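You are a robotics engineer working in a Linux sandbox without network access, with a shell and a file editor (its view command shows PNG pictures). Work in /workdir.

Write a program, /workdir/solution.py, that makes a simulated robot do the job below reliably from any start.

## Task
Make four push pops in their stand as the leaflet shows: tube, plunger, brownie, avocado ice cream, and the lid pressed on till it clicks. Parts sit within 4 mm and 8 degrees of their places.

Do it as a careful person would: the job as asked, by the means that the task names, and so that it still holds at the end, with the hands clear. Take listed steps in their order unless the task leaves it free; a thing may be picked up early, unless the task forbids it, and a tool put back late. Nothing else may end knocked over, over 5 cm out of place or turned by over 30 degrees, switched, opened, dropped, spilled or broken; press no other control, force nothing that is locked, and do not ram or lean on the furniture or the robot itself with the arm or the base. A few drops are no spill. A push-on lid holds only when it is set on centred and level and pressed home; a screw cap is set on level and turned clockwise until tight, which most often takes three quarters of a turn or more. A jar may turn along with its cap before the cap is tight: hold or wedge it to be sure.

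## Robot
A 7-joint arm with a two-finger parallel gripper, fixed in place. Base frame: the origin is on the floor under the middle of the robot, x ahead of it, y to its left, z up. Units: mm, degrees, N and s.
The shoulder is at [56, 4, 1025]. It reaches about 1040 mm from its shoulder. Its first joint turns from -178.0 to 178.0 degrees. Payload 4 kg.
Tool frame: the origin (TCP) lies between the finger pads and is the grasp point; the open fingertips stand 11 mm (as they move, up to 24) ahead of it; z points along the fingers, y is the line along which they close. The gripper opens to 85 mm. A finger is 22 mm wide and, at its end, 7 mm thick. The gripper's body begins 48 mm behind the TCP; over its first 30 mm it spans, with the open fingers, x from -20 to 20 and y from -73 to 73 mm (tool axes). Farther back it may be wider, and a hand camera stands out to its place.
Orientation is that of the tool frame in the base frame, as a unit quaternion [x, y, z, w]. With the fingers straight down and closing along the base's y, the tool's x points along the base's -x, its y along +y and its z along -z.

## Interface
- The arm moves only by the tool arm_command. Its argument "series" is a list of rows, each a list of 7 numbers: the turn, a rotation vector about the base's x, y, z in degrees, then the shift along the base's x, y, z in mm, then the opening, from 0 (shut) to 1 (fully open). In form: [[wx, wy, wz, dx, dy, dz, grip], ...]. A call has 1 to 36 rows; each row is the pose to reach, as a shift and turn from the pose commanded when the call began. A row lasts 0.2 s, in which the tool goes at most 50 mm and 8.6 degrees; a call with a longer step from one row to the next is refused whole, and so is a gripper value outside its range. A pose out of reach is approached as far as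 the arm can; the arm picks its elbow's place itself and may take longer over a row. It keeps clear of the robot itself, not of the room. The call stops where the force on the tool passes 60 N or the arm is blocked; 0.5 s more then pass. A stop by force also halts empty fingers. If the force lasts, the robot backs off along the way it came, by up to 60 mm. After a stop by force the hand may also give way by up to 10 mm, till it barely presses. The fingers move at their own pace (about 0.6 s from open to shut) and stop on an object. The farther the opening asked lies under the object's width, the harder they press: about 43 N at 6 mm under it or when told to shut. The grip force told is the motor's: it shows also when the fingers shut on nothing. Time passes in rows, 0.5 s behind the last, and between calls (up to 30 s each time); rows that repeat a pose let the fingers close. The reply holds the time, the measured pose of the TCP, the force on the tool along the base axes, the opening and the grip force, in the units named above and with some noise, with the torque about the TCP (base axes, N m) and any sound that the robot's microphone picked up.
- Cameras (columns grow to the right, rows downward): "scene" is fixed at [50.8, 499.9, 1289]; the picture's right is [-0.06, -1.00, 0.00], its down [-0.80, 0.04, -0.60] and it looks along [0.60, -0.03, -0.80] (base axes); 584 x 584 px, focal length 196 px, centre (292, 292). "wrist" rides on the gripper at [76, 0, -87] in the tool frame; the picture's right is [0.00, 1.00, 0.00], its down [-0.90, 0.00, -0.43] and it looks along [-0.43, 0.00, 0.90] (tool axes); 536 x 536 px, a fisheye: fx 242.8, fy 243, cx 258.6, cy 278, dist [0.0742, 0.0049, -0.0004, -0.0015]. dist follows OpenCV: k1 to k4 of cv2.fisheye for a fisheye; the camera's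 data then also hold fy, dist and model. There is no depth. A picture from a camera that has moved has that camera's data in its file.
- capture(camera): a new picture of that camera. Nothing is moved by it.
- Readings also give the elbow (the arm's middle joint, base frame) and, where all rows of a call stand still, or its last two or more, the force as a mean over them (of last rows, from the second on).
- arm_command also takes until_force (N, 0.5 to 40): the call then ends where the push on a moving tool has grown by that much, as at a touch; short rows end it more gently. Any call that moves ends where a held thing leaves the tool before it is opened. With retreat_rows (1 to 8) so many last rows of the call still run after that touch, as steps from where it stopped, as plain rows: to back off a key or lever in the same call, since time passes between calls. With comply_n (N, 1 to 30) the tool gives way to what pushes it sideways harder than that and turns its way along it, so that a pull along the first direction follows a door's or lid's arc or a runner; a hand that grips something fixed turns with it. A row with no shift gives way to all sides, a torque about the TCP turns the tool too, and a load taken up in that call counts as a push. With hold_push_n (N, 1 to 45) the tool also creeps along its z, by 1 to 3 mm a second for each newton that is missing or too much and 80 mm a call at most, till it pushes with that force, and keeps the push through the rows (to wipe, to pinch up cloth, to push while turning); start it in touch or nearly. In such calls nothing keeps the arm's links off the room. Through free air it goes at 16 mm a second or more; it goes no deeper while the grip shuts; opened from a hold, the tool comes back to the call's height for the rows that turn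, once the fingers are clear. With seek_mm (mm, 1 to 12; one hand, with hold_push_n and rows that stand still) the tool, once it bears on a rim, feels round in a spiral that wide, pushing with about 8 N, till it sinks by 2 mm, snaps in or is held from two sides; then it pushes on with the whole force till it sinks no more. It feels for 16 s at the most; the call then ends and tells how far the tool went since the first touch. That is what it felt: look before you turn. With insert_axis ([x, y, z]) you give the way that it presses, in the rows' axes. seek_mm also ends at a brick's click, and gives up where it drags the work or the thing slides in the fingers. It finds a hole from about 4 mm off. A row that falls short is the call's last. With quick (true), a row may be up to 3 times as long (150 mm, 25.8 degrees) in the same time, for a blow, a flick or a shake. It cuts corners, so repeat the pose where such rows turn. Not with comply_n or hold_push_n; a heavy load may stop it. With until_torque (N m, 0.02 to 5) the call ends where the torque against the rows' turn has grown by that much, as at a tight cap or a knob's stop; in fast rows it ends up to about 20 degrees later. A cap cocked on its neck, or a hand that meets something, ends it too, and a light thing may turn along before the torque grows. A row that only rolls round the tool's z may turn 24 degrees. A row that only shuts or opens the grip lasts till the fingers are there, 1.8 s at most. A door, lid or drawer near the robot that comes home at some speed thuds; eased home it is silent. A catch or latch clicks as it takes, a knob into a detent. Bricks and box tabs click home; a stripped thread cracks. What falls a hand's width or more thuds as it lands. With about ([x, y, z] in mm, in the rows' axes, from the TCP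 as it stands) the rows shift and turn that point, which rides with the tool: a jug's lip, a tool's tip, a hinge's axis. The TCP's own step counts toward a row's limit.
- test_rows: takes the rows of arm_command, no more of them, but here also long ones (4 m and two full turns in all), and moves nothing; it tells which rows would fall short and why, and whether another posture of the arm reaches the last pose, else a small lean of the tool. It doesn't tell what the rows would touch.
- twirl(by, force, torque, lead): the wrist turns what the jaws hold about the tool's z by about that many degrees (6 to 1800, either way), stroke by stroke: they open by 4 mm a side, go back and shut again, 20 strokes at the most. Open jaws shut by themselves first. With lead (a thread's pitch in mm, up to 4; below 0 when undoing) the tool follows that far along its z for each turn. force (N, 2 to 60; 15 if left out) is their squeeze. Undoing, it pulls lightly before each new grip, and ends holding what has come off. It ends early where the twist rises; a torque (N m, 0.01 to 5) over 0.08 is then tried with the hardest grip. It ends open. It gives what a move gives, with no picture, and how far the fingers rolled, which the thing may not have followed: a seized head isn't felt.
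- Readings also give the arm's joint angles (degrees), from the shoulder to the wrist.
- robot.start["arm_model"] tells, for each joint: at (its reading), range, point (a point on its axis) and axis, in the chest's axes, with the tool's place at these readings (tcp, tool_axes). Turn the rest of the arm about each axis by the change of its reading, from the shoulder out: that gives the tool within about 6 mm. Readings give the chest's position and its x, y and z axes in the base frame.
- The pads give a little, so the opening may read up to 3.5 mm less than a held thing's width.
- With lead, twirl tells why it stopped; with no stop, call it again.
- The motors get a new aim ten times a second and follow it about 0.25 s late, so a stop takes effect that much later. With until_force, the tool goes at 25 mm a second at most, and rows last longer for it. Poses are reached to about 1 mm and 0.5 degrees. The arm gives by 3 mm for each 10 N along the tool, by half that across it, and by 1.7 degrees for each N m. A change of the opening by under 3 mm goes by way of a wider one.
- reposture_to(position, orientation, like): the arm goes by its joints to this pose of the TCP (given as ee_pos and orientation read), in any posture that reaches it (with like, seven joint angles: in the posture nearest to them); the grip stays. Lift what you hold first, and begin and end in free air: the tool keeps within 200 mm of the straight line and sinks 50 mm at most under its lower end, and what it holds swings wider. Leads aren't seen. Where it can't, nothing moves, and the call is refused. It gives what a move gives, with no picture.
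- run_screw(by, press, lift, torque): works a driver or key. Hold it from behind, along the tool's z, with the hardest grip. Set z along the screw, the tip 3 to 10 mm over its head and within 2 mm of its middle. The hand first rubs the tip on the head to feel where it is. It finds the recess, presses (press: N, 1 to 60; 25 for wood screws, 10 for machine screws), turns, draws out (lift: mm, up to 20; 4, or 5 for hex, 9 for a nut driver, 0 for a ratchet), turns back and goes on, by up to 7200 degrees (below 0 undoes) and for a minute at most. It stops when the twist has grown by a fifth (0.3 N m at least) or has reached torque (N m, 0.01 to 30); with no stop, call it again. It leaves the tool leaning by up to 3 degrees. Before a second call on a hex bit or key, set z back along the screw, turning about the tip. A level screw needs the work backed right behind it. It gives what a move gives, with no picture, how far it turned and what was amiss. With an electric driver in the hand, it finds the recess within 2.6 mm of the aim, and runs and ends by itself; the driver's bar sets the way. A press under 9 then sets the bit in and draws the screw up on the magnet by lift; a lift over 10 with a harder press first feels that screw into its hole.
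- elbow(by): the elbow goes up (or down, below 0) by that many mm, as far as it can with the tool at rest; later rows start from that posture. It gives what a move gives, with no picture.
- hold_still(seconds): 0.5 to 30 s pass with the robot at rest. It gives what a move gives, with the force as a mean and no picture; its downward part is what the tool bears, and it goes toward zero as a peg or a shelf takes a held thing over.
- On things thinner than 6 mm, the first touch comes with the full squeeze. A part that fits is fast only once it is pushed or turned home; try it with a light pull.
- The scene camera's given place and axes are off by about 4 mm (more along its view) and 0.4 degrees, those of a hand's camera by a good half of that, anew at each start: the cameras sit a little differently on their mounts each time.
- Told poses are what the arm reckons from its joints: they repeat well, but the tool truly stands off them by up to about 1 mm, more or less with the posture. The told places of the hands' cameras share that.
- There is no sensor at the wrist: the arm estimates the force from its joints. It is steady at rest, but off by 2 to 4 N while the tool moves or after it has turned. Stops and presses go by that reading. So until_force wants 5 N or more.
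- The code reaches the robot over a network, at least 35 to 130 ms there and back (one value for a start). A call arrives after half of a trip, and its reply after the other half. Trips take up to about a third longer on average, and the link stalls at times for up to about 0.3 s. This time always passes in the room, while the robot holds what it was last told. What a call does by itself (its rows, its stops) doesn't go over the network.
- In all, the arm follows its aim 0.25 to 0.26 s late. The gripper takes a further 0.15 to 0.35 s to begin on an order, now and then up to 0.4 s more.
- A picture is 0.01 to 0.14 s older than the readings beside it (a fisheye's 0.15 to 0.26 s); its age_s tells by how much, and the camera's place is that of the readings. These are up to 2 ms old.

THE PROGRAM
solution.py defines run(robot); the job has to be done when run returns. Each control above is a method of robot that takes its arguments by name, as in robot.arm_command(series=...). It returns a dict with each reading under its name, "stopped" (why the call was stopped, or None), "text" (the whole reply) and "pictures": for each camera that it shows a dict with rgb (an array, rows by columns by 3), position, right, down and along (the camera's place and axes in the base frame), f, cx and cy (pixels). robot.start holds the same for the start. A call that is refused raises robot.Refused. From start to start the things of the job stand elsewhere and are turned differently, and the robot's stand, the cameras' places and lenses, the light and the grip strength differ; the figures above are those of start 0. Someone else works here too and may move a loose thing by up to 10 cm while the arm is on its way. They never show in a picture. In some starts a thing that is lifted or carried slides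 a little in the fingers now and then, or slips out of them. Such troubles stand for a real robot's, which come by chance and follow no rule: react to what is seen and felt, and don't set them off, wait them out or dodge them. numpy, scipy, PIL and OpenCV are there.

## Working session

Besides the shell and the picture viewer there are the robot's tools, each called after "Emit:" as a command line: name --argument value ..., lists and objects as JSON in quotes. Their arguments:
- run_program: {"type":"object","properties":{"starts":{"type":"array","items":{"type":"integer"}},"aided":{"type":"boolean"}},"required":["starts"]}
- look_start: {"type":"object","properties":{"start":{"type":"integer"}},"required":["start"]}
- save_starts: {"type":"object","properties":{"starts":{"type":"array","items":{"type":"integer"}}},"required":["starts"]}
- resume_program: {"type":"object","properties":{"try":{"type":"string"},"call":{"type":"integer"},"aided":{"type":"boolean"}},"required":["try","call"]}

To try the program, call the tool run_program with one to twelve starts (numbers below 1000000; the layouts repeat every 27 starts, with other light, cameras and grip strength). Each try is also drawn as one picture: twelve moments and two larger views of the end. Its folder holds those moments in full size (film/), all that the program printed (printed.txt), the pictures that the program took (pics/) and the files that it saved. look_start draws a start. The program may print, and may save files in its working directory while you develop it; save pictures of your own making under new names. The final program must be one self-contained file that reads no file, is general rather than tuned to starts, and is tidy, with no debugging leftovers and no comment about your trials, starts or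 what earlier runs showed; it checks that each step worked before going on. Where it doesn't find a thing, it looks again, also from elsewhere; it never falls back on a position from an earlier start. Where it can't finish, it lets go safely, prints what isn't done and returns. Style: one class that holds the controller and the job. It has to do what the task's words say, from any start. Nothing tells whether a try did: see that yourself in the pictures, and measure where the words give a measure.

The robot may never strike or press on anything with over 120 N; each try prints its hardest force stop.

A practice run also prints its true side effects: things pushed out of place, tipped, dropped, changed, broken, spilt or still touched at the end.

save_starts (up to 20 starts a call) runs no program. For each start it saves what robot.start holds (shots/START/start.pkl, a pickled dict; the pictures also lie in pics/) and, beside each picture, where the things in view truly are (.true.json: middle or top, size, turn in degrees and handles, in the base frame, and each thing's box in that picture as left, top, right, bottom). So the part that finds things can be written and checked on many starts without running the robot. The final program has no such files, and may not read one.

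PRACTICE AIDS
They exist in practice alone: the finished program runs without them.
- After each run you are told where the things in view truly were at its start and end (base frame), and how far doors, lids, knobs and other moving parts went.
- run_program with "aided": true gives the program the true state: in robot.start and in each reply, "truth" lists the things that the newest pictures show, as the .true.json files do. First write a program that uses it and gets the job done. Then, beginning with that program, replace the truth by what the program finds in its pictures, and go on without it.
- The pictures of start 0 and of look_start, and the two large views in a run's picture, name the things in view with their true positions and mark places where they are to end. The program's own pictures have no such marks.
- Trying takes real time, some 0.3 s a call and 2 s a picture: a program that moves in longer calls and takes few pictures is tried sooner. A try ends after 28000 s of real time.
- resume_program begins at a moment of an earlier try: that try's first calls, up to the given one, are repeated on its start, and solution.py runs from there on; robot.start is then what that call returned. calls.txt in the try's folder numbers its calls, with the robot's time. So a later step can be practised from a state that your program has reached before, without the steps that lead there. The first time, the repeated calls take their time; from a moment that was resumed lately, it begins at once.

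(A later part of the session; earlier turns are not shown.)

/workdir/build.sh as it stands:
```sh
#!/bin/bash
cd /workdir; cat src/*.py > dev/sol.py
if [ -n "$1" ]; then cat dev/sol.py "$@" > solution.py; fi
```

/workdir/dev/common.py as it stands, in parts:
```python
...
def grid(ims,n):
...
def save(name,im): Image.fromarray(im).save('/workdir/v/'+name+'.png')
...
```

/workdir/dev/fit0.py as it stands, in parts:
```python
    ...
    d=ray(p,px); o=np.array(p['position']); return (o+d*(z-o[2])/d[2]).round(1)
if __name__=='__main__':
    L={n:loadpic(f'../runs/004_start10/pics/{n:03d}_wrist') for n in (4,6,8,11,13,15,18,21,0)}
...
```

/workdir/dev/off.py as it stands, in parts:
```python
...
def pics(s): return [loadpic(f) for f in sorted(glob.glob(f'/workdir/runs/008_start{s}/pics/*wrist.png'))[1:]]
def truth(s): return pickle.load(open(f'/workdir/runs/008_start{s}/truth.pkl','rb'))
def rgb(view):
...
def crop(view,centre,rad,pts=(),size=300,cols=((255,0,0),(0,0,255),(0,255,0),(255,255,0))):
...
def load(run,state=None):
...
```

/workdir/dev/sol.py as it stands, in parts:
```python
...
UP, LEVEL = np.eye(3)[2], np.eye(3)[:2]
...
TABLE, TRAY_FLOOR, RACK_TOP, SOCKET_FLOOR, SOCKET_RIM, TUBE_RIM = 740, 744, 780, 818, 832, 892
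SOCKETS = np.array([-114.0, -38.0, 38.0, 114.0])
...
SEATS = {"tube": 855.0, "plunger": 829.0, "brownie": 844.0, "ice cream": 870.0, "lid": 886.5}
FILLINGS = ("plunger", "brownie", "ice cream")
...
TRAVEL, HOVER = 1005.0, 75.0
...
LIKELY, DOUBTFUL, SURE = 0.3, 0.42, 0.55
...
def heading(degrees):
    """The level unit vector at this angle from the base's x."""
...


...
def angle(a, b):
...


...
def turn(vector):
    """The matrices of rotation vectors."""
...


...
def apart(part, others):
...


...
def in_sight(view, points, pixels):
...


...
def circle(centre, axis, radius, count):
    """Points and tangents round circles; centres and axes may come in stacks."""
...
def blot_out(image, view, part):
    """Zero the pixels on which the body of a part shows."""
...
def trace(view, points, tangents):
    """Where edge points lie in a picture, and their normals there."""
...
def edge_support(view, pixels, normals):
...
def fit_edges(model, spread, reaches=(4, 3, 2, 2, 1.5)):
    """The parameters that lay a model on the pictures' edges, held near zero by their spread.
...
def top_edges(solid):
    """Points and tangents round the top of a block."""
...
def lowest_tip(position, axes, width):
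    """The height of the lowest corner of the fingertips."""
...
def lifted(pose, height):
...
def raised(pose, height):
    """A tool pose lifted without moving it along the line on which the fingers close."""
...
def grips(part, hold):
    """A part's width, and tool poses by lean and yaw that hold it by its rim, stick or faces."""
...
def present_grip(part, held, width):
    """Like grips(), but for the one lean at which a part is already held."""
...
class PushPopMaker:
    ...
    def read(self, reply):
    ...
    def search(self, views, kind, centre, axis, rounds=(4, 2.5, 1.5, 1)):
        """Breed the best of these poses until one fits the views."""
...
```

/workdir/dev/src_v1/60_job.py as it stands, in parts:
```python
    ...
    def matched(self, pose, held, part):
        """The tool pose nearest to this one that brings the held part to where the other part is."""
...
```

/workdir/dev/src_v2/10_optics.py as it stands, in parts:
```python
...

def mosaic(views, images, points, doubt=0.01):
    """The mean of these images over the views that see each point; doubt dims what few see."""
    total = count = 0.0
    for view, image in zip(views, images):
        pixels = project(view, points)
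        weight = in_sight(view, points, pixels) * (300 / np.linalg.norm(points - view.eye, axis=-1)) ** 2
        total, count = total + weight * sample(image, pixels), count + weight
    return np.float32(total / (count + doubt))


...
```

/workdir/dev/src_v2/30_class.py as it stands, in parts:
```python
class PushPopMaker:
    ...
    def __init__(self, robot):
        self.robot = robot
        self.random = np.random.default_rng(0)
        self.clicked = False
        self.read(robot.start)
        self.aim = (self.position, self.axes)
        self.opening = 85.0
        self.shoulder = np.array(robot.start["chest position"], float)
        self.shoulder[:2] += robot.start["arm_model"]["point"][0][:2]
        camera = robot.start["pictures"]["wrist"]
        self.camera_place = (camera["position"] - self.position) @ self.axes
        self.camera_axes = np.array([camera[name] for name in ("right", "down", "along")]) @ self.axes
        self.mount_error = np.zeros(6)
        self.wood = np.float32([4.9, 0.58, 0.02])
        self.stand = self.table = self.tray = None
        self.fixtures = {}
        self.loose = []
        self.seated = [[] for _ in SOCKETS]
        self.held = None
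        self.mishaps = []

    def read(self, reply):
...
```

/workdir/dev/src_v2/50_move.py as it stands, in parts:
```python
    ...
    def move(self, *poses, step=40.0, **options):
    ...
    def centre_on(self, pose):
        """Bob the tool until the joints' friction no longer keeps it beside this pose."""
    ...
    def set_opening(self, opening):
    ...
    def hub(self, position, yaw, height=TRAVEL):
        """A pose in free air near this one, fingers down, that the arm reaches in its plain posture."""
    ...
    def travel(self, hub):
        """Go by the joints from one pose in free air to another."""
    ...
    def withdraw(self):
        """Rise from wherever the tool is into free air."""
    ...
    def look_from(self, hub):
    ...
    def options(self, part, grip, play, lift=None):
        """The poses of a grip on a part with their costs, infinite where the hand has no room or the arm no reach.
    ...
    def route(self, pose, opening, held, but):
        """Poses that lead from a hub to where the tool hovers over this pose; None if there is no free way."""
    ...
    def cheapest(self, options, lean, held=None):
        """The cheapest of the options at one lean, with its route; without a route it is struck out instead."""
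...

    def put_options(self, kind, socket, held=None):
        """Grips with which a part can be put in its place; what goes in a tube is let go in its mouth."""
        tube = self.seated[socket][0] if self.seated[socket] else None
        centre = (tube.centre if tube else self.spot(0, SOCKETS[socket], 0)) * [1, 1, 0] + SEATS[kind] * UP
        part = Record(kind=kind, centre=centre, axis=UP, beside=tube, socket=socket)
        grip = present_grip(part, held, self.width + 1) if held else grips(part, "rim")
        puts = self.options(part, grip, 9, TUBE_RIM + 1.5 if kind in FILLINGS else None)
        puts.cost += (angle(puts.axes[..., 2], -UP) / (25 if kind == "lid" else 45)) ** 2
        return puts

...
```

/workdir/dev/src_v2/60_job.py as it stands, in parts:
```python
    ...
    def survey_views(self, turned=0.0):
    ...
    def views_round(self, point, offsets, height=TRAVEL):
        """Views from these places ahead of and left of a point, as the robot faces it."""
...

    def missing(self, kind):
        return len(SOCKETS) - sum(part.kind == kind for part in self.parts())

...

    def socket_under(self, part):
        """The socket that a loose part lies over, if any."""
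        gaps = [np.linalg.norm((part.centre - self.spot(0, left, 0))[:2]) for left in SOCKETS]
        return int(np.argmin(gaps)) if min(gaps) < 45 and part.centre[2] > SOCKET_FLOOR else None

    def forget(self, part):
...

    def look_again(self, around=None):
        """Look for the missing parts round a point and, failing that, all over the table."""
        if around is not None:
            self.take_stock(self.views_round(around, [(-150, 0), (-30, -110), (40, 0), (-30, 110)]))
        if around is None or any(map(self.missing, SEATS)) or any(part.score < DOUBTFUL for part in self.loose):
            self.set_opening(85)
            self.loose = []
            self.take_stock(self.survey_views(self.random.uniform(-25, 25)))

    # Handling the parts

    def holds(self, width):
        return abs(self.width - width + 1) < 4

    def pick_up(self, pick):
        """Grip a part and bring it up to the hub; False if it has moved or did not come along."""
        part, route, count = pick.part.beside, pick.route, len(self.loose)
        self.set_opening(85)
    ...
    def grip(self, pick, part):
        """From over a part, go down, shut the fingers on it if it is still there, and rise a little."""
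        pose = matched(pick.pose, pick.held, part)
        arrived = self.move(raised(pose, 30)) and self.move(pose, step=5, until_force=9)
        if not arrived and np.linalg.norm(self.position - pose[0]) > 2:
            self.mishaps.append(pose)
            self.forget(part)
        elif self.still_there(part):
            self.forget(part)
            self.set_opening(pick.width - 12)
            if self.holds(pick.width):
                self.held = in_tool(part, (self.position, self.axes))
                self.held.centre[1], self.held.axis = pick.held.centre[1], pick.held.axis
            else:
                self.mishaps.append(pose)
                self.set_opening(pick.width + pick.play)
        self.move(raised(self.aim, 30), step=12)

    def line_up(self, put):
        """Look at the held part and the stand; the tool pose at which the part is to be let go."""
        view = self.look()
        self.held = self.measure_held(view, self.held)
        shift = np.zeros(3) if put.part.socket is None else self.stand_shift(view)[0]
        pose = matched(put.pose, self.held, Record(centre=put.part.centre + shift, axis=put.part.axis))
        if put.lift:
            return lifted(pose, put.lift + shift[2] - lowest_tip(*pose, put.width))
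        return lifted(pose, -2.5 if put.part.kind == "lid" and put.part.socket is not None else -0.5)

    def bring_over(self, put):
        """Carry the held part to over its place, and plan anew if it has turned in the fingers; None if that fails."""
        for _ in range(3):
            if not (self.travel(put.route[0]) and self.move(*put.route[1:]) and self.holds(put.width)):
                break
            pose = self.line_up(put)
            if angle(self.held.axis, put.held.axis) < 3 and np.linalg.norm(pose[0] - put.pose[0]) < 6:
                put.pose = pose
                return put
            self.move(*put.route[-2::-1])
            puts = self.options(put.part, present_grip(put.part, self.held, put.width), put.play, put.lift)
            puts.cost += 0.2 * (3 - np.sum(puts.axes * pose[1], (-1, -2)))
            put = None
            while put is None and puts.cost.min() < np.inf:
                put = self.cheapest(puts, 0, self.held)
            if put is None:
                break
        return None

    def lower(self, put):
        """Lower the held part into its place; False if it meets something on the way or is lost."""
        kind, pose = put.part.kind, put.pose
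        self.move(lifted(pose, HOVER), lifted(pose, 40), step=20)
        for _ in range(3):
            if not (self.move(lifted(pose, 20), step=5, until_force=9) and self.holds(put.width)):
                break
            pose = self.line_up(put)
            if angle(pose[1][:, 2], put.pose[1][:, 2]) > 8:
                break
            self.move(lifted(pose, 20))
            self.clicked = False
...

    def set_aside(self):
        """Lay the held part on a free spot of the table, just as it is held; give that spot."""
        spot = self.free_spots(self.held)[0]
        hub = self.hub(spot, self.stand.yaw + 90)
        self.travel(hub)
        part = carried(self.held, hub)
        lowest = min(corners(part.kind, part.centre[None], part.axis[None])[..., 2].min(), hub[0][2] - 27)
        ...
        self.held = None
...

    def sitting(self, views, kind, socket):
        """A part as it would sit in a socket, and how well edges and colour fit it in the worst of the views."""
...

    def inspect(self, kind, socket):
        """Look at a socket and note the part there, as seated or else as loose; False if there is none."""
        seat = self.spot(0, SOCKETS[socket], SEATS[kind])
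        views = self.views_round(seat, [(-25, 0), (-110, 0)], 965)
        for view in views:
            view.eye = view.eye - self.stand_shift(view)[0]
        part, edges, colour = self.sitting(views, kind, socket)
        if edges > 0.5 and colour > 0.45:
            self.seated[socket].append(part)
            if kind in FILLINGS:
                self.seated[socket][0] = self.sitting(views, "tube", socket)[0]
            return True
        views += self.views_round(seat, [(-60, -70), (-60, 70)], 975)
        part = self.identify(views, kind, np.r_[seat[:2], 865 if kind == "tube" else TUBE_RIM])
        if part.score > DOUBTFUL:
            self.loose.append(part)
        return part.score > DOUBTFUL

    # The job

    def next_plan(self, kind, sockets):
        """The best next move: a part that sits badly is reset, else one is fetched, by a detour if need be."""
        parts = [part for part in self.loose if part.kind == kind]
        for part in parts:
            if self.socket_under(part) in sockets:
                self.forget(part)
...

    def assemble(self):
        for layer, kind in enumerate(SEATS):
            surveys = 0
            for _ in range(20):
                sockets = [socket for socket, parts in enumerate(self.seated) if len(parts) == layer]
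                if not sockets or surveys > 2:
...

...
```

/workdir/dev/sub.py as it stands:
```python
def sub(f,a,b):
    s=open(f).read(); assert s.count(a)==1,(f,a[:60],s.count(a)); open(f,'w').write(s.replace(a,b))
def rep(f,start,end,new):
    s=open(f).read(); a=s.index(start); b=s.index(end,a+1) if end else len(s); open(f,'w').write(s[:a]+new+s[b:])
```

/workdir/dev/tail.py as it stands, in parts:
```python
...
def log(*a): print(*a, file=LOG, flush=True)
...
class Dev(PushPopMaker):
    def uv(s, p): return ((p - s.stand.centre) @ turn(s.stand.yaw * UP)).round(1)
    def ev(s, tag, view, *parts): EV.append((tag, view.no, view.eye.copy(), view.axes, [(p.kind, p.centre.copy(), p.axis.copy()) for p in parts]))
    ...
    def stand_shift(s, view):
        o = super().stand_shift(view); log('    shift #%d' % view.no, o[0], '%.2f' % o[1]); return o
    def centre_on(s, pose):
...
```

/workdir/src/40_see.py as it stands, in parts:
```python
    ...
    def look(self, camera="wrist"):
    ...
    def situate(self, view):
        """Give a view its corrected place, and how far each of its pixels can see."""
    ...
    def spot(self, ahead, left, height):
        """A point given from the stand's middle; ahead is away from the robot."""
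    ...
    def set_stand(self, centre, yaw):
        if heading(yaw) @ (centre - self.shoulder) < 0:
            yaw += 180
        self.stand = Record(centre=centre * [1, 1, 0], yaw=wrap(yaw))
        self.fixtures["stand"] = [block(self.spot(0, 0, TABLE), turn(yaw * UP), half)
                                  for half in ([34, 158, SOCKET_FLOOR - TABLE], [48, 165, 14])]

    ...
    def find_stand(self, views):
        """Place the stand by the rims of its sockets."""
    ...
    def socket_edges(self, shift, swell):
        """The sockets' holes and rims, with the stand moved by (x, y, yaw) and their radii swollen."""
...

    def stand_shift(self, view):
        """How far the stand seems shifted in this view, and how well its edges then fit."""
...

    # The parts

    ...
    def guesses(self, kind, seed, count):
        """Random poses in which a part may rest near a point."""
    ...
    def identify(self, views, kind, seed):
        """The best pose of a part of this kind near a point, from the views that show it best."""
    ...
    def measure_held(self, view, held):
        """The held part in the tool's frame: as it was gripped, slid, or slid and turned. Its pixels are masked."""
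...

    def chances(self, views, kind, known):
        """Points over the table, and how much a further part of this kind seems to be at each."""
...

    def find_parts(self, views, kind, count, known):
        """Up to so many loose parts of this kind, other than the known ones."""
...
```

Emit:
resume_program --try "runs/014_start0" --call 39 --aided true

```text
start 0: the program ran to its end; ended at 76 s after 9 calls; force stops 0; side effects: none; picture: runs/015_start0/film.png
truly, at the start (base frame, mm): push pop stand middle [414.0, 414.0, 786.0], turned -45.0 degrees; push pop tube middle [109.0, 424.0, 777.0], turned 165.0 degrees; plunger middle [181.0, 492.0, 753.0], turned -7.0 degrees; brownie round middle [582.0, 32.0, 751.0], turned 164.0 degrees; avocado ice cream round middle [528.0, -17.0, 755.0], turned -22.0 degrees; push pop tube middle [324.0, 373.0, 777.0], turned 133.0 degrees; plunger middle [440.0, 527.0, 752.0], turned -30.0 degrees; brownie round middle [428.0, 269.0, 751.0], turned 154.0 degrees; avocado ice cream round middle [639.0, 90.0, 755.0], turned 28.0 degrees; push pop tube middle [266.0, 581.0, 777.0], turned 158.0 degrees; plunger middle [264.0, 213.0, 745.0], turned 119.0 degrees; brownie round middle [478.0, 153.0, 755.0], turned 107.0 degrees; avocado ice cream round middle [628.0, 228.0, 759.0], turned -37.0 degrees; push pop tube middle [367.0, 775.0, 777.0], turned 147.0 degrees; plunger middle [325.0, 166.0, 749.0], turned 137.0 degrees; brownie round middle [540.0, 187.0, 755.0], turned 29.0 degrees
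truly, at the end (base frame, mm): push pop stand middle [425.0, 424.0, 786.0], turned -45.0 degrees; push pop tube middle [109.0, 424.0, 777.0], turned 165.0 degrees; plunger middle [181.0, 492.0, 753.0], turned -7.0 degrees; brownie round middle [582.0, 32.0, 751.0], turned 164.0 degrees; avocado ice cream round middle [528.0, -17.0, 755.0], turned -22.0 degrees; push pop tube middle [324.0, 373.0, 777.0], turned 133.0 degrees; plunger middle [446.0, 529.0, 752.0], turned -36.0 degrees; brownie round middle [428.0, 269.0, 751.0], turned 154.0 degrees; avocado ice cream round middle [639.0, 90.0, 755.0], turned 28.0 degrees; push pop tube middle [266.0, 581.0, 777.0], turned 158.0 degrees; plunger middle [264.0, 213.0, 745.0], turned 119.0 degrees; brownie round middle [478.0, 153.0, 755.0], turned 107.0 degrees; avocado ice cream round middle [628.0, 228.0, 759.0], turned -37.0 degrees; push pop tube middle [367.0, 775.0, 777.0], turned 147.0 degrees; plunger middle [325.0, 166.0, 749.0], turned 137.0 degrees; brownie round middle [540.0, 187.0, 755.0], turned 29.0 degrees
```

```bash
cd /workdir && cat runs/015*/log.txt | cut -c1-260
```

```text
[-29.2  -0.4 829.4] [-5.7, -8.8, 3.0]
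END [0, 0, 0, 0] calls 9 t 75.3 real 20
```

```bash
cd /workdir && cat > /tmp/e2.py <<'E'
import sys; sys.path.insert(0,'dev')
from sub import *
J='src/60_job.py'; S='src/40_see.py'
rep(S,'    def stand_shift(','    # The parts','''    def stand_edges(self, view):
        """A view without what fills the tubes, and points and tangents on the stand's plate and sockets."""
        view = Record(**{**vars(view), "depth": view.depth.copy()})
        for part in (part for parts in self.seated for part in parts[1:]):
            blot_out(view.depth, view, part)
        plate, rims = top_edges(self.fixtures["stand"][0]), self.socket_edges(np.zeros(3), np.zeros(2))
        shown = np.concatenate([np.arange(72) >= (48 if parts else 0) for parts in self.seated])
        return view, *(np.vstack([plate[index], rims[index][shown]]) for index in (0, 1))

    def stand_shift(self, view):
        """How far the stand seems shifted in this view; None if it is not about where it was."""
        view, points, tangents = self.stand_edges(view)
        shift = fit_edges(lambda x: [(view, points + x, tangents, True)], [2, 2, 0.5], (3, 2, 1.5, 1.5))
        pixels, normals = trace(view, points + shift, tangents)
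        seen = in_sight(view, points + shift, pixels)
        support = edge_support(view, pixels, normals)[seen].sum() / (seen.sum() + 1)
        return shift if support > 0.27 and np.linalg.norm(shift) < 2.5 else None

    def fit_stand(self, views):
        """Set the stand exactly by its edges."""
        edges, centre = [self.stand_edges(view) for view in views], self.stand.centre
        x = fit_edges(lambda x: [(view, centre + x * [1, 1, 0] + (points - centre) @ turn(-x[2] * UP), tangents, True)
                                 for view, points, tangents in edges], [3, 3, 1], (3, 2, 1.5, 1.5))
        self.set_stand(centre + x, self.stand.yaw + x[2])

''')
sub(S,'''            yaw += 180
''','''            yaw += 180
        for part in sum(self.seated, []):
            part.centre = centre * [1, 1, 0] + turn((yaw - self.stand.yaw) * UP) @ (part.centre - self.stand.centre)
''')
E
python /tmp/e2.py && ./build.sh && cd dev && export OMP_NUM_THREADS=1 OPENBLAS_NUM_THREADS=1 && cat > t32.py <<'E'
from off import *
import re
run=sys.argv[1]; d='/workdir/runs/'+run
states=sorted(int(f[-8:-4]) for f in glob.glob(d+'/state*.pkl'))
rng=np.random.default_rng(0); bp=sol.best_placing; SC=[]
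def spy(*a): o=bp(*a); SC.append(o[0]); return (o[0]+1,)+o[1:]
sol.best_placing=spy
for st in states[1::2]:
    m,view,nos=load(run,st); v=view(max(n for n in nos if n<=st)); c,y=m.stand.centre,m.stand.yaw
    m.set_stand(c+heading(rng.uniform(0,360))*rng.uniform(15,100),y+rng.uniform(-1,1)*15); m.situate(v)
    m.find_stand([v]); e=m.stand.centre-c; m.situate(v); m.fit_stand([v])
    print(st,sum(map(len,m.seated)),'%.2f'%SC[-1],e,m.stand.centre-c,'%.2f'%(m.stand.yaw-y))
E
(python t32.py 014_start5 > /tmp/o5 2>&1 &) ; python t32.py 014_start3; sleep 3; cat /tmp/o5
```

```text
72 1 2.39 [ 0.36 -1.96  0.  ] [ 0.15  0.51 -0.  ] 0.06
138 3 2.23 [-0.09 -1.49  0.  ] [-0.49 -0.09  0.  ] 0.10
206 5 2.28 [ 0.61 -2.41  0.  ] [ 0.06 -3.15  0.  ] -0.10
278 6 2.22 [-0.66 -0.25  0.  ] [-0.41 -0.01 -0.  ] 0.02
350 7 2.15 [ 1.53 -1.    0.  ] [-0.03  0.06 -0.  ] 0.07
423 8 2.00 [-0.49  0.    0.  ] [-0.02 -0.54  0.  ] 0.04
492 10 2.24 [ 0.75 -1.04  0.  ] [-0.07 -0.27 -0.  ] -0.07
558 12 1.93 [ 1.   -1.34  0.  ] [-0.23 -0.42  0.  ] 0.06
630 14 1.89 [1.21 1.02 0.  ] [-0.04 -0.17 -0.  ] -0.09
697 16 1.65 [ 1.85 -0.36  0.  ] [-0.16 -0.54  0.  ] 0.07
756 17 1.67 [-1.62 72.49  0.  ] [ 0.91 70.38  0.  ] -0.32
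822 19 1.57 [ 1.09 -1.58  0.  ] [-0.1  -0.42 -0.  ] 0.16
72 1 2.42 [ 2.56 -0.49  0.  ] [ 0.46 -0.06  0.  ] 0.06
130 2 1.35 [-78.87  36.65   0.  ] [-79.85  36.83  -0.  ] -11.92
196 4 2.14 [2.17 0.33 0.  ] [ 0.72 -0.11 -0.  ] 0.08
263 6 2.27 [ 1.06 -1.46  0.  ] [ 0.35  0.   -0.  ] 0.07
336 7 1.81 [-2.46  4.35  0.  ] [-4.11  4.6   0.  ] 0.01
416 8 2.11 [ 1.97 -1.16  0.  ] [ 2.87 -2.17  0.  ] 0.15
482 10 2.24 [ 2.46 -1.3   0.  ] [ 2.51 -2.52  0.  ] 0.14
548 12 2.11 [2.6 0.1 0. ] [ 2.69 -2.17 -0.  ] 0.24
614 14 1.92 [1.25 0.23 0.  ] [ 0.43 -0.26  0.  ] 0.03
680 16 1.76 [2.43 1.21 0.  ] [0.9  0.02 0.  ] 0.07
746 18 1.74 [ 3.21 -1.09  0.  ] [ 2.9  -2.29 -0.  ] 0.18
```

```bash
cd /workdir && cat > /tmp/e3.py <<'E'
import sys; sys.path.insert(0,'dev')
from sub import *
J='src/60_job.py'; S='src/40_see.py'
rep(S,'    def fit_stand(','    # The parts','''    def fit_stand(self, views):
        """Set the stand exactly by its edges."""
        edges, centre = [self.stand_edges(view) for view in views], self.stand.centre

        def model(x):
            return [(view, centre + x * [1, 1, 0] + (points - centre) @ turn(-x[2] * UP), tangents, True)
                    for view, points, tangents in edges]

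        rough = max(self.random.normal(size=(400, 3)) * [3, 3, 0.6],
                    key=lambda x: sum(edge_support(shown[0], *trace(*shown[:3])).sum() for shown in model(x)))
        x = rough + fit_edges(lambda step: model(rough + step), [2, 2, 1], (1.5, 1.5, 1))
        self.set_stand(centre + x, self.stand.yaw + x[2])

''')
rep(J,'    def missing(','    def socket_under','''    def follow_stand(self):
        """Find the stand anew, near where it was."""
        views = [self.look_from(self.hub(self.spot(-70, left, 0), self.stand.yaw, 1030)) for left in (-90, 0, 90)]
        if self.find_stand(views):
            for view in views:
                self.situate(view)
            self.fit_stand(views)

    def trusted(self):
        return [part for part in self.loose if part.score > DOUBTFUL]

    def missing(self, kind):
        return len(SOCKETS) - sum(part.kind == kind for part in sum(self.seated, self.trusted()))

    def take_stock(self, views):
        self.loose = self.trusted()
        for kind in reversed(SEATS):
            self.loose += self.find_parts(views, kind, self.missing(kind), self.parts())

''')
rep(J,'    def look_again(','    # Handling','''    def look_again(self, around=None):
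        """Look for the missing parts round a point and, failing that, all over the table and on the stand."""
        if around is not None:
            self.take_stock(self.views_round(around, [(-150, 0), (-30, -110), (40, 0), (-30, 110)]))
        if around is None or any(map(self.missing, SEATS)):
            self.set_opening(85)
            views = self.survey_views(self.random.uniform(-25, 25))
            if self.stand_shift(views[0]) is None:
                self.follow_stand()
            self.loose = [part for part in self.loose if self.socket_under(part) is not None]
            self.take_stock(views)
        for kind in SEATS:
            for socket in range(len(SOCKETS)):
                if self.missing(kind) and kind in self.handled:
                    self.inspect(kind, socket)

''')
rep(J,'    def line_up(','    def set_aside','''    def line_up(self, put):
        """Look at the held part and the stand; the tool pose at which to let go, and whether the stand is in place."""
        view = self.look()
        self.held = self.measure_held(view, self.held)
        seen = np.zeros(3) if put.part.socket is None else self.stand_shift(view)
        shift = np.zeros(3) if seen is None else seen
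        pose = matched(put.pose, self.held, Record(centre=put.part.centre + shift, axis=put.part.axis))
        return lifted(pose, put.lift + shift[2] - lowest_tip(*pose, put.width) if put.lift else -0.5), seen is not None

    def bring_over(self, put):
        """Carry the held part to over its place, planning anew if it has slid or the stand has moved; else None."""
        for attempt in range(4):
            if not (put and self.travel(put.route[0]) and self.move(*put.route[1:]) and self.holds(put.width)):
                break
            pose, stand_in_place = self.line_up(put)
            as_planned = angle(self.held.axis, put.held.axis) < 3 and np.linalg.norm(pose[0] - put.pose[0]) < 6
            if as_planned and (stand_in_place or attempt > 0):
                put.pose = pose
                return put
            self.move(*put.route[-2::-1])
            if not stand_in_place:
                self.follow_stand()
                put.part = self.seat(put.part.kind, put.part.socket)
            puts = self.options(put.part, present_grip(put.part, self.held, put.width), put.play, put.lift)
            puts.cost += 0.2 * (3 - np.sum(puts.axes * pose[1], (-1, -2)))
            put = None
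            while put is None and puts.cost.min() < np.inf:
                put = self.cheapest(puts, 0, self.held)
        return None

    def lower(self, put):
        """Lower the held part into its place; False if it meets something on the way or is lost."""
        pose, capping = put.pose, put.part.kind == "lid" and put.part.socket is not None
        self.move(lifted(pose, HOVER), lifted(pose, 40), step=20)
        for _ in range(3):
            if not (self.move(lifted(pose, 20), step=5, until_force=9) and self.holds(put.width)):
                break
            pose = self.line_up(put)[0]
            if angle(pose[1][:, 2], put.pose[1][:, 2]) > 8:
                break
            self.move(lifted(pose, 20))
            self.clicked = False
            arrived = self.move(lifted(pose, -5 * capping), step=3, until_force=15 if capping else 7)
            if arrived and put.lift:
                self.centre_on(pose)
            if self.clicked or self.position[2] - pose[0][2] < 3:
                return True
        return False

    def press_lid(self):
        """From just over a lid that lies on its tube, press it home with the shut fingers."""
        start = self.aim
        self.set_opening(0)
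        self.move(lifted(start, -26), step=3, until_force=28)
        self.move(start, step=15)

    def put_down(self, planned):
        """Bring the held part to its place, on the table or in a socket, let it go and see where it is."""
        kind, socket = planned.part.kind, planned.part.socket
        put = self.bring_over(planned)
        placed = put is not None and self.lower(put)
        if placed:
            self.set_opening(put.width + put.play)
            self.move(raised(self.aim, 30), step=15)
            if kind == "lid" and socket is not None and not self.clicked:
                self.press_lid()
            self.move(*put.route[::-1])
        else:
            self.mishaps.append(planned.pose)
            self.withdraw()
        if not placed and self.holds(planned.width):
            self.look_again(self.set_aside())
        else:
            self.held = None
            if socket is None or not self.inspect(kind, socket):
                self.look_again(planned.part.centre)

''')
rep(J,'    def inspect(','    # The job','''    def inspect(self, kind, socket):
        """Look at a socket and note a new part there, as seated or else as loose; False if there is none."""
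        for attempt in range(2):
            seat = self.spot(0, SOCKETS[socket], 865 if kind == "tube" else TUBE_RIM)
            views = self.views_round(seat, [(-25, 0), (-110, 0)], 965)
            shifts = [self.stand_shift(view) for view in views]
            if attempt or any(shift is not None for shift in shifts):
                break
            self.follow_stand()
        for view, shift in zip(views, shifts):
            view.eye = view.eye if shift is None else view.eye - shift
        part, edges, colour = self.sitting(views, kind, socket)
        if socket in self.sockets_for(kind) and edges > 0.5 and colour > 0.45 and (kind != "lid" or self.clicked):
            self.seated[socket].append(part)
            if kind in FILLINGS:
                self.seated[socket][0] = self.sitting(views, "tube", socket)[0]
            return True
        views += self.views_round(seat, [(-60, -70), (-60, 70)], 975)
        found = [self.identify(views, kind, seat + aside * heading(self.stand.yaw + 90)) for aside in (0, -25, 25)]
        known = [other for other in self.parts() if other.kind == kind]
        found = [part for part in found if part.score > DOUBTFUL and apart(part, known)]
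        self.loose += sorted(found, key=lambda part: part.score)[-1:]
        return bool(found)

''')
sub(J,'''    def next_plan(self''','''    def sockets_for(self, kind):
        return [socket for socket, parts in enumerate(self.seated) if len(parts) == list(SEATS).index(kind)]

    def next_plan(self''')
sub(J,'''        for layer, kind in enumerate(SEATS):''','''        for kind in SEATS:''')
sub(J,'''[socket for socket, parts in enumerate(self.seated) if len(parts) == layer]''','self.sockets_for(kind)')
sub(J,'''            self.forget(part)
            self.set_opening(pick.width - 12)
''','''            self.forget(part)
            self.handled.add(part.kind)
            self.clicked = False
            self.set_opening(pick.width - 12)
''')
sub('src/30_class.py','''        self.mishaps = []
''','''        self.handled = set()
        self.mishaps = []
''')
rep('src/50_move.py','    def put_options(','        puts.cost +=','''    def seat(self, kind, socket):
        """A part as it is to sit in a socket."""
        tube = self.seated[socket][0] if self.seated[socket] else None
        centre = (tube.centre if tube else self.spot(0, SOCKETS[socket], 0)) * [1, 1, 0] + SEATS[kind] * UP
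        return Record(kind=kind, centre=centre, axis=UP, beside=tube, socket=socket)

    def put_options(self, kind, socket):
        """Grips with which a part can be put in its place; what goes in a tube is let go in its mouth."""
        part = self.seat(kind, socket)
        puts = self.options(part, grips(part, "rim"), 9, TUBE_RIM + 1.5 if kind in FILLINGS else None)
''')
sub('dev/tail.py',"""log('    shift #%d' % view.no, o[0], '%.2f' % o[1]); return o""","""log('    shift #%d' % view.no, 'NOTE none' if o is None else o); return o
    def press_lid(s): super().press_lid(); log('  NOTE pressed', s.clicked)
    def follow_stand(s):
        c = s.stand.centre; super().follow_stand(); log('  NOTE stand', s.stand.centre - c)""")
E
python /tmp/e3.py && ./build.sh && cd dev && export OMP_NUM_THREADS=1 OPENBLAS_NUM_THREADS=1 && python t32.py 014_start5; grep -h "sit.* tube" ../runs/014_start*/log.txt | awk '{print $(NF-2)}' | sort -n | head -5 | tr '\n' ' '
```

```text
72 1 2.42 [ 2.56 -0.49  0.  ] [ 0.48 -0.06  0.  ] 0.05
130 2 1.35 [-78.87  36.65   0.  ] [-68.47  40.07   0.  ] -10.89
196 4 2.14 [2.17 0.33 0.  ] [ 0.71 -0.11 -0.  ] 0.08
263 6 2.27 [ 1.06 -1.46  0.  ] [ 2.37 -2.06 -0.  ] 0.05
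336 7 1.81 [-2.46  4.35  0.  ] [0.14 0.55 0.  ] 0.06
416 8 2.11 [ 1.97 -1.16  0.  ] [0.68 0.03 0.  ] 0.13
482 10 2.24 [ 2.46 -1.3   0.  ] [ 2.52 -2.54  0.  ] 0.14
548 12 2.11 [2.6 0.1 0. ] [ 2.66 -2.15 -0.  ] 0.23
614 14 1.92 [1.25 0.23 0.  ] [ 2.38 -2.2   0.  ] 0.08
680 16 1.76 [2.43 1.21 0.  ] [0.89 0.05 0.  ] 0.07
746 18 1.74 [ 3.21 -1.09  0.  ] [ 3.2  -2.59 -0.  ] 0.18
0.44 0.47 0.49 0.50 0.50 
```

```bash
cd /workdir && cat > dev/stat.py <<'E'
import sys,re,glob,numpy as np
np.set_printoptions(precision=2,suppress=True,linewidth=200)
S={};T={};H={}
for r in sys.argv[1:]:
  for f in sorted(glob.glob(f'/workdir/runs/{r}_start*/log.txt')):
    last=[];kind=None
    for l in open(f):
        m=re.match(r'PLAN #\d+ (\D+) \[',l)
        if m: kind=m[1]
        m=re.match(r'  sit #\d+ (\D+) \[(.*)\] e (\S+) c (\S+)',l)
        if m: last.append((m[1],np.array(m[2].split(),float),float(m[3]),float(m[4])))
        m=re.match(r'  held #\d+ (?:SLID)? \[(.*?)\] lean (\S+) \[(.*?)\]',l)
        if m: H.setdefault(kind,[]).append([*map(float,m[1].split()),float(m[2]),float(m[3].split(',')[1])])
        if l.startswith('  seat'):
            if ' ok' in l:
                S.setdefault(last[0][0],[]).append(last[0][2:]); t=re.search(r' t\[(.*?)\]',l)
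                if t: T.setdefault(last[0][0],[]).append(np.linalg.norm(last[-1][1]-np.array(t[1].split(),float)[:2]))
            last=[]
for k in S: print(k,len(S[k]),'edges',np.percentile(np.array(S[k])[:,0],[0,10,50]),'colour',np.percentile(np.array(S[k])[:,1],[0,10,50]),'tube err',np.percentile(T.get(k,[0]),[50,90,100]),'held90',np.percentile(np.abs(H[k]),90,axis=0)[:4],'fit',np.percentile(np.array(H[k])[:,4],[0,10]))
E
mv dev/stat.py dev/stats1.py; python dev/stats1.py 014
```

```text
tube 16 edges [0.56 0.59 0.62] colour [0.54 0.56 0.68] tube err [1.03 1.78 2.02] held90 [0.68 0.49 0.2  0.4 ] fit [0.46 0.49]
plunger 16 edges [0.62 0.64 0.74] colour [0.9  0.92 0.93] tube err [1.05 2.03 2.45] held90 [0.32 0.3  0.34 0.42] fit [0.49 0.6 ]
brownie 16 edges [0.63 0.68 0.7 ] colour [0.77 0.85 0.88] tube err [1.42 3.   3.38] held90 [0.3 0.3 0.3 0.1] fit [0.74 0.76]
ice cream 16 edges [0.72 0.73 0.75] colour [0.92 0.93 0.93] tube err [1.46 2.42 3.54] held90 [0.2 0.3 0.2 0.3] fit [0.51 0.61]
lid 16 edges [0.76 0.76 0.78] colour [0.86 0.86 0.88] tube err [0.83 1.28 1.64] held90 [0.3 0.3 0.2 0.2] fit [0.67 0.69]
```

```bash
cd /workdir/dev && export OMP_NUM_THREADS=1 OPENBLAS_NUM_THREADS=1 && cat > t33.py <<'E'
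from off import *
import re
def cases(run):
    d='/workdir/runs/'+run; states=sorted(int(f[-8:-4]) for f in glob.glob(d+'/state*.pkl')); TR=pickle.load(open(d+'/truth.pkl','rb'))
    for no,kind,so in re.findall(r'seat #(\d+) (\D+) (\d) ok',open(d+'/log.txt').read()):
        no=int(no);so=int(so); m,view,nos=load(run,max(s for s in states if s<no)); V=[view(n) for n in nos if n in [x for x in nos if x<=no][-2:]]
        for v in V:
            sh=m.stand_shift(v); v.eye=v.eye-(0 if sh is None else sh)
        c=m.spot(0,SOCKETS[so],0); t=[t for v in V for t in TR[v.no] if 'tube' in t['name'] and np.linalg.norm((t['centre']-c)[:2])<10]
        if t: yield m,V,kind,so,np.array(t[0]['centre'])
def mouth(m,V,so,radii=(23,25),sides=False):
    c=m.spot(0,SOCKETS[so],TUBE_RIM); P,T=[np.vstack(x) for x in zip(*[circle(c,UP,r,48) for r in radii])]
    model=lambda x:[(v,P+[*x,0],T,True) for v in V]
    rough=max(np.mgrid[-3:3.1:.5,-3:3.1:.5].reshape(2,-1).T,key=lambda x:sum(edge_support(s[0],*trace(*s[:3])).sum() for s in model(x)))
    return c+[*(rough+fit_edges(lambda s:model(rough+s),[2,2],(1.2,1,1))),0]
if __name__=='__main__':
  ims=[]
  for run in sys.argv[1:]:
    E={}
    for m,V,kind,so,t in cases(run):
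        est={'old':m.sitting(V,'tube',so)[0].centre,'part':m.sitting(V,kind,so)[0].centre}
        if kind=='lid': E.setdefault('lid',[]).append((est['part']-t)[:2]); continue
        est.update(both=mouth(m,V,so),outer=mouth(m,V,so,(25,)),mid=m.spot(0,SOCKETS[so],0))
        for k,e in est.items(): E.setdefault(k,[]).append((e-t)[:2])
        if so==1: ims+=[crop(v,est['both']-15*UP,42,[circle(est['both'],UP,25,16)[0]],240) for v in V]
    for k,e in E.items(): e=np.array(e); b=np.median(e,0); print(run,k,'bias',b,'dev',np.percentile(np.linalg.norm(e-b,axis=1),[50,90,100]))
  save(grid(ims,4),'a'+run[-1])
E
(python t33.py 014_start0 014_start5 > /tmp/o5 2>&1 &) ; python t33.py 014_start10 014_start3; sleep 3; cat /tmp/o5; grep -n "def save" -A3 common.py
```

```text
014_start10 old bias [ 0.24 -0.59] dev [0.33 0.83 1.25]
014_start10 part bias [ 0.22 -0.63] dev [0.53 0.99 1.02]
014_start10 both bias [ 0.62 -0.44] dev [0.35 0.73 0.98]
014_start10 outer bias [ 0.55 -0.49] dev [0.3  0.67 1.  ]
014_start10 mid bias [ 0.24 -0.82] dev [0.02 1.   1.  ]
014_start10 lid bias [ 0.1  -0.34] dev [0.34 0.51 0.53]
014_start3 old bias [-0.83  0.49] dev [0.8  1.66 2.57]
014_start3 part bias [-0.26  0.35] dev [0.39 1.37 1.66]
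014_start3 both bias [0.1  0.21] dev [0.45 0.85 0.92]
014_start3 outer bias [-0.24  0.17] dev [0.55 0.82 1.12]
014_start3 mid bias [0.   0.46] dev [0.99 1.01 1.01]
014_start3 lid bias [0.12 0.31] dev [0.49 1.03 1.21]
014_start0 old bias [-1.61 -0.11] dev [1.09 1.53 2.44]
014_start0 part bias [-1.5   0.28] dev [0.78 1.76 2.01]
014_start0 both bias [-1.23  0.23] dev [0.67 0.9  1.09]
014_start0 outer bias [-1.26 -0.15] dev [0.83 1.27 1.48]
014_start0 mid bias [-1.74  0.48] dev [0.5  1.02 1.2 ]
014_start0 lid bias [-1.24  0.21] dev [0.26 0.54 0.62]
014_start5 old bias [-0.91  0.57] dev [0.54 1.4  1.8 ]
014_start5 part bias [-0.62  0.95] dev [0.57 0.93 1.06]
014_start5 both bias [-0.67  0.88] dev [0.36 0.83 1.73]
014_start5 outer bias [-0.74  0.92] dev [0.33 0.92 1.54]
014_start5 mid bias [-0.85  0.97] dev [0.66 0.66 1.34]
014_start5 lid bias [-0.44  0.62] dev [0.4  0.72 0.8 ]
Traceback (most recent call last):
  File "/workdir/dev/t33.py", line 27, in <module>
    save(grid(ims,4),'a'+run[-1])
    ~~~~^^^^^^^^^^^^^^^^^^^^^^^^^
  File "/workdir/dev/common.py", line 34, in save
    def save(name,im): Image.fromarray(im).save('/workdir/v/'+name+'.png')
                       ~~~~~~~~~~~~~~~^^^^
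AttributeError: 'str' object has no attribute '__array_interface__'
34:def save(name,im): Image.fromarray(im).save('/workdir/v/'+name+'.png')
35-import glob,os
36-def callpic(d,no):
37-    "picture file of the capture with this call number"Traceback (most recent call last):
  File "/workdir/dev/t33.py", line 27, in <module>
    save(grid(ims,4),'a'+run[-1])
    ~~~~^^^^^^^^^^^^^^^^^^^^^^^^^
  File "/workdir/dev/common.py", line 34, in save
    def save(name,im): Image.fromarray(im).save('/workdir/v/'+name+'.png')
                       ~~~~~~~~~~~~~~~^^^^
    arr = obj.__array_interface__
          ^^^^^^^^^^^^^^^^^^^^^^^
AttributeError: 'str' object has no attribute '__array_interface__'
```

```bash
cd /workdir && cat > /tmp/e4.py <<'E'
import sys; sys.path.insert(0,'dev')
from sub import *
J='src/60_job.py'; S='src/40_see.py'
sub(J,'''            if kind in FILLINGS:
                self.seated[socket][0] = self.sitting(views, "tube", socket)[0]
''','''            if kind != "lid":
                self.seated[socket][0].centre[:2] = self.mouth(views, socket)
''')
s=open(J).read(); a=s.index('    def sitting('); b=s.index('    def inspect('); sit=s[a:b]; open(J,'w').write(s[:a]+s[b:])
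sub(S,'    def chances(',sit+'''    def mouth(self, views, socket):
        """Where the mouth of the tube in a socket is."""
        middle = self.spot(0, SOCKETS[socket], TUBE_RIM)
        points, tangents = (np.vstack(column) for column in zip(*(circle(middle, UP, r, 48) for r in (23, 25))))
        shift = match_edges(lambda x: [(view, points + x @ LEVEL, tangents, True) for view in views],
                            self.random.uniform(-2.5, 2.5, (150, 2)))
        return middle[:2] + 0.8 * shift

    def chances(''')
rep(S,'    def fit_stand(','    # The parts','''    def fit_stand(self, views):
        """Set the stand exactly by its edges."""
        edges, centre = [self.stand_edges(view) for view in views], self.stand.centre
        x = match_edges(lambda x: [(view, centre + x[:2] @ LEVEL + (points - centre) @ turn(-x[2] * UP), tangents, True)
                                   for view, points, tangents in edges],
                        self.random.normal(size=(400, 3)) * [3, 3, 0.6])
        self.set_stand(centre + x, self.stand.yaw + x[2])

''')
sub('src/10_optics.py','def mosaic(','''def match_edges(model, guesses):
    """Like fit_edges(), but starting from the best of these guesses."""
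    rough = max(guesses, key=lambda x: sum(edge_support(shown[0], *trace(*shown[:3])).sum() for shown in model(x)))
    return rough + fit_edges(lambda step: model(rough + step), guesses.std(0), (1.5, 1, 1))


def mosaic(''')
sub('dev/tail.py',"    def press_lid","""    def mouth(s, views, socket):
        o = super().mouth(views, socket); log('  sit #0 mouth', s.uv(np.r_[o, 0])[:2] - [0, SOCKETS[socket]], 'e 0 c 0'); return o
    def press_lid""")
E
python /tmp/e4.py && ./build.sh dev/tail.py && cd dev && export OMP_NUM_THREADS=1 OPENBLAS_NUM_THREADS=1 && cat > t34.py <<'E'
from off import *
m,view,nos=load('014_start5',548); V=[view(n) for n in [x for x in nos if x<=548][-2:]]; ims=[]
print(m.mouth(V,1)-m.spot(0,SOCKETS[1],0)[:2])
c,y=m.stand.centre,m.stand.yaw; P0=m.stand_edges(V[1])[1]; m.fit_stand(V[1:]); print(m.stand.centre-c); P1=m.stand_edges(V[1])[1]
m.set_stand(c,y); m.fit_stand(V); print(m.stand.centre-c)
save('a',grid([crop(V[1],m.spot(0,0,830),170,[P],760) for P in (P0,P1)],1)[[*range(230,530),*range(990,1290)]])
E
python t34.py
```

```text
[ 0.72 -0.06]
[ 2.63 -2.12  0.  ]
[ 2.65 -1.88  0.  ]
```

View /workdir/v/a.png

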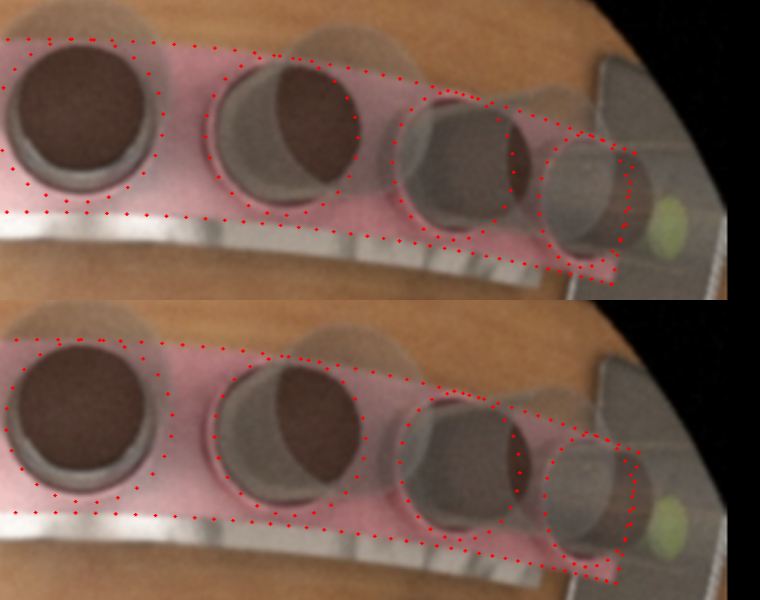

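```bash
cd /workdir && sed -i 's/>= (48 if parts else 0)/>= (24 if parts else 0)/' src/40_see.py && ./build.sh dev/tail.py && cd dev && export OMP_NUM_THREADS=1 OPENBLAS_NUM_THREADS=1 && cat > t31.py <<'E'
from off import *
import re
run=sys.argv[1]; d='/workdir/runs/'+run
states=sorted(int(f[-8:-4]) for f in glob.glob(d+'/state*.pkl'))
nos=[int(x) for x in re.findall(r'shift #(\d+)',open(d+'/log.txt').read())]
held={e[1]:e[4][0] for e in pickle.load(open(d+'/ev.pkl','rb')) if e[0]=='held'}
A=[];B=[];rng=np.random.default_rng(0)
for no in nos[::3]:
    m,view,_=load(run,max(s for s in states if s<no)); v=view(no)
    if no in held: k,c,a=held[no]; blot_out(v.depth,v,Record(kind=k,centre=c,axis=a))
    sh=m.stand_shift(v); w,P,T=m.stand_edges(v); px,n=trace(w,P+sh,T); A.append([*sh,edge_support(w,px,n)[in_sight(w,P+sh,px)].mean()]); c,y=m.stand.centre,m.stand.yaw
    for i in range(3):
        m.set_stand(c+heading(rng.uniform(0,360))*rng.uniform(15,100),y+rng.uniform(-1,1)*10*(i>0)); B.append(m.stand_shift(v) is None)
print(np.percentile(A,[0,10,50,90,100],axis=0).T); print(np.mean(B))
E
(python t32.py 014_start5 | cut -d'[' -f3 | tr '\n' ' ' > /tmp/o5 2>&1 &) ; python t31.py 014_start5; python t31.py 014_start3;  cat /tmp/o5
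```

```text
[[-0.77 -0.1   0.46  0.76  0.92]
 [-0.41 -0.28 -0.11  0.3   0.64]
 [-0.15 -0.05  0.11  0.31  0.37]
 [ 0.52  0.55  0.58  0.64  0.7 ]]
1.0
[[-0.76 -0.41 -0.03  0.34  0.59]
 [-0.45 -0.23 -0.13  0.25  1.17]
 [-0.19 -0.09  0.09  0.28  0.39]
 [ 0.53  0.57  0.61  0.68  0.73]]
1.0
```

```bash
cat /tmp/o5
```

```text
 0.47 -0.07  0.  ] 0.06 -68.36  39.95   0.  ] -11.18  0.71 -0.11 -0.  ] 0.09  0.33  0.   -0.  ] 0.07 0.23 0.49 0.  ] 0.07 0.65 0.03 0.  ] 0.14  0.41 -0.59 -0.  ] 0.10  0.51 -0.09 -0.  ] 0.21  0.35 -0.3   0.  ] 0.01 0.77 0.03 0.  ] 0.11  0.37  0.23 -0.  ] 0.19 
```

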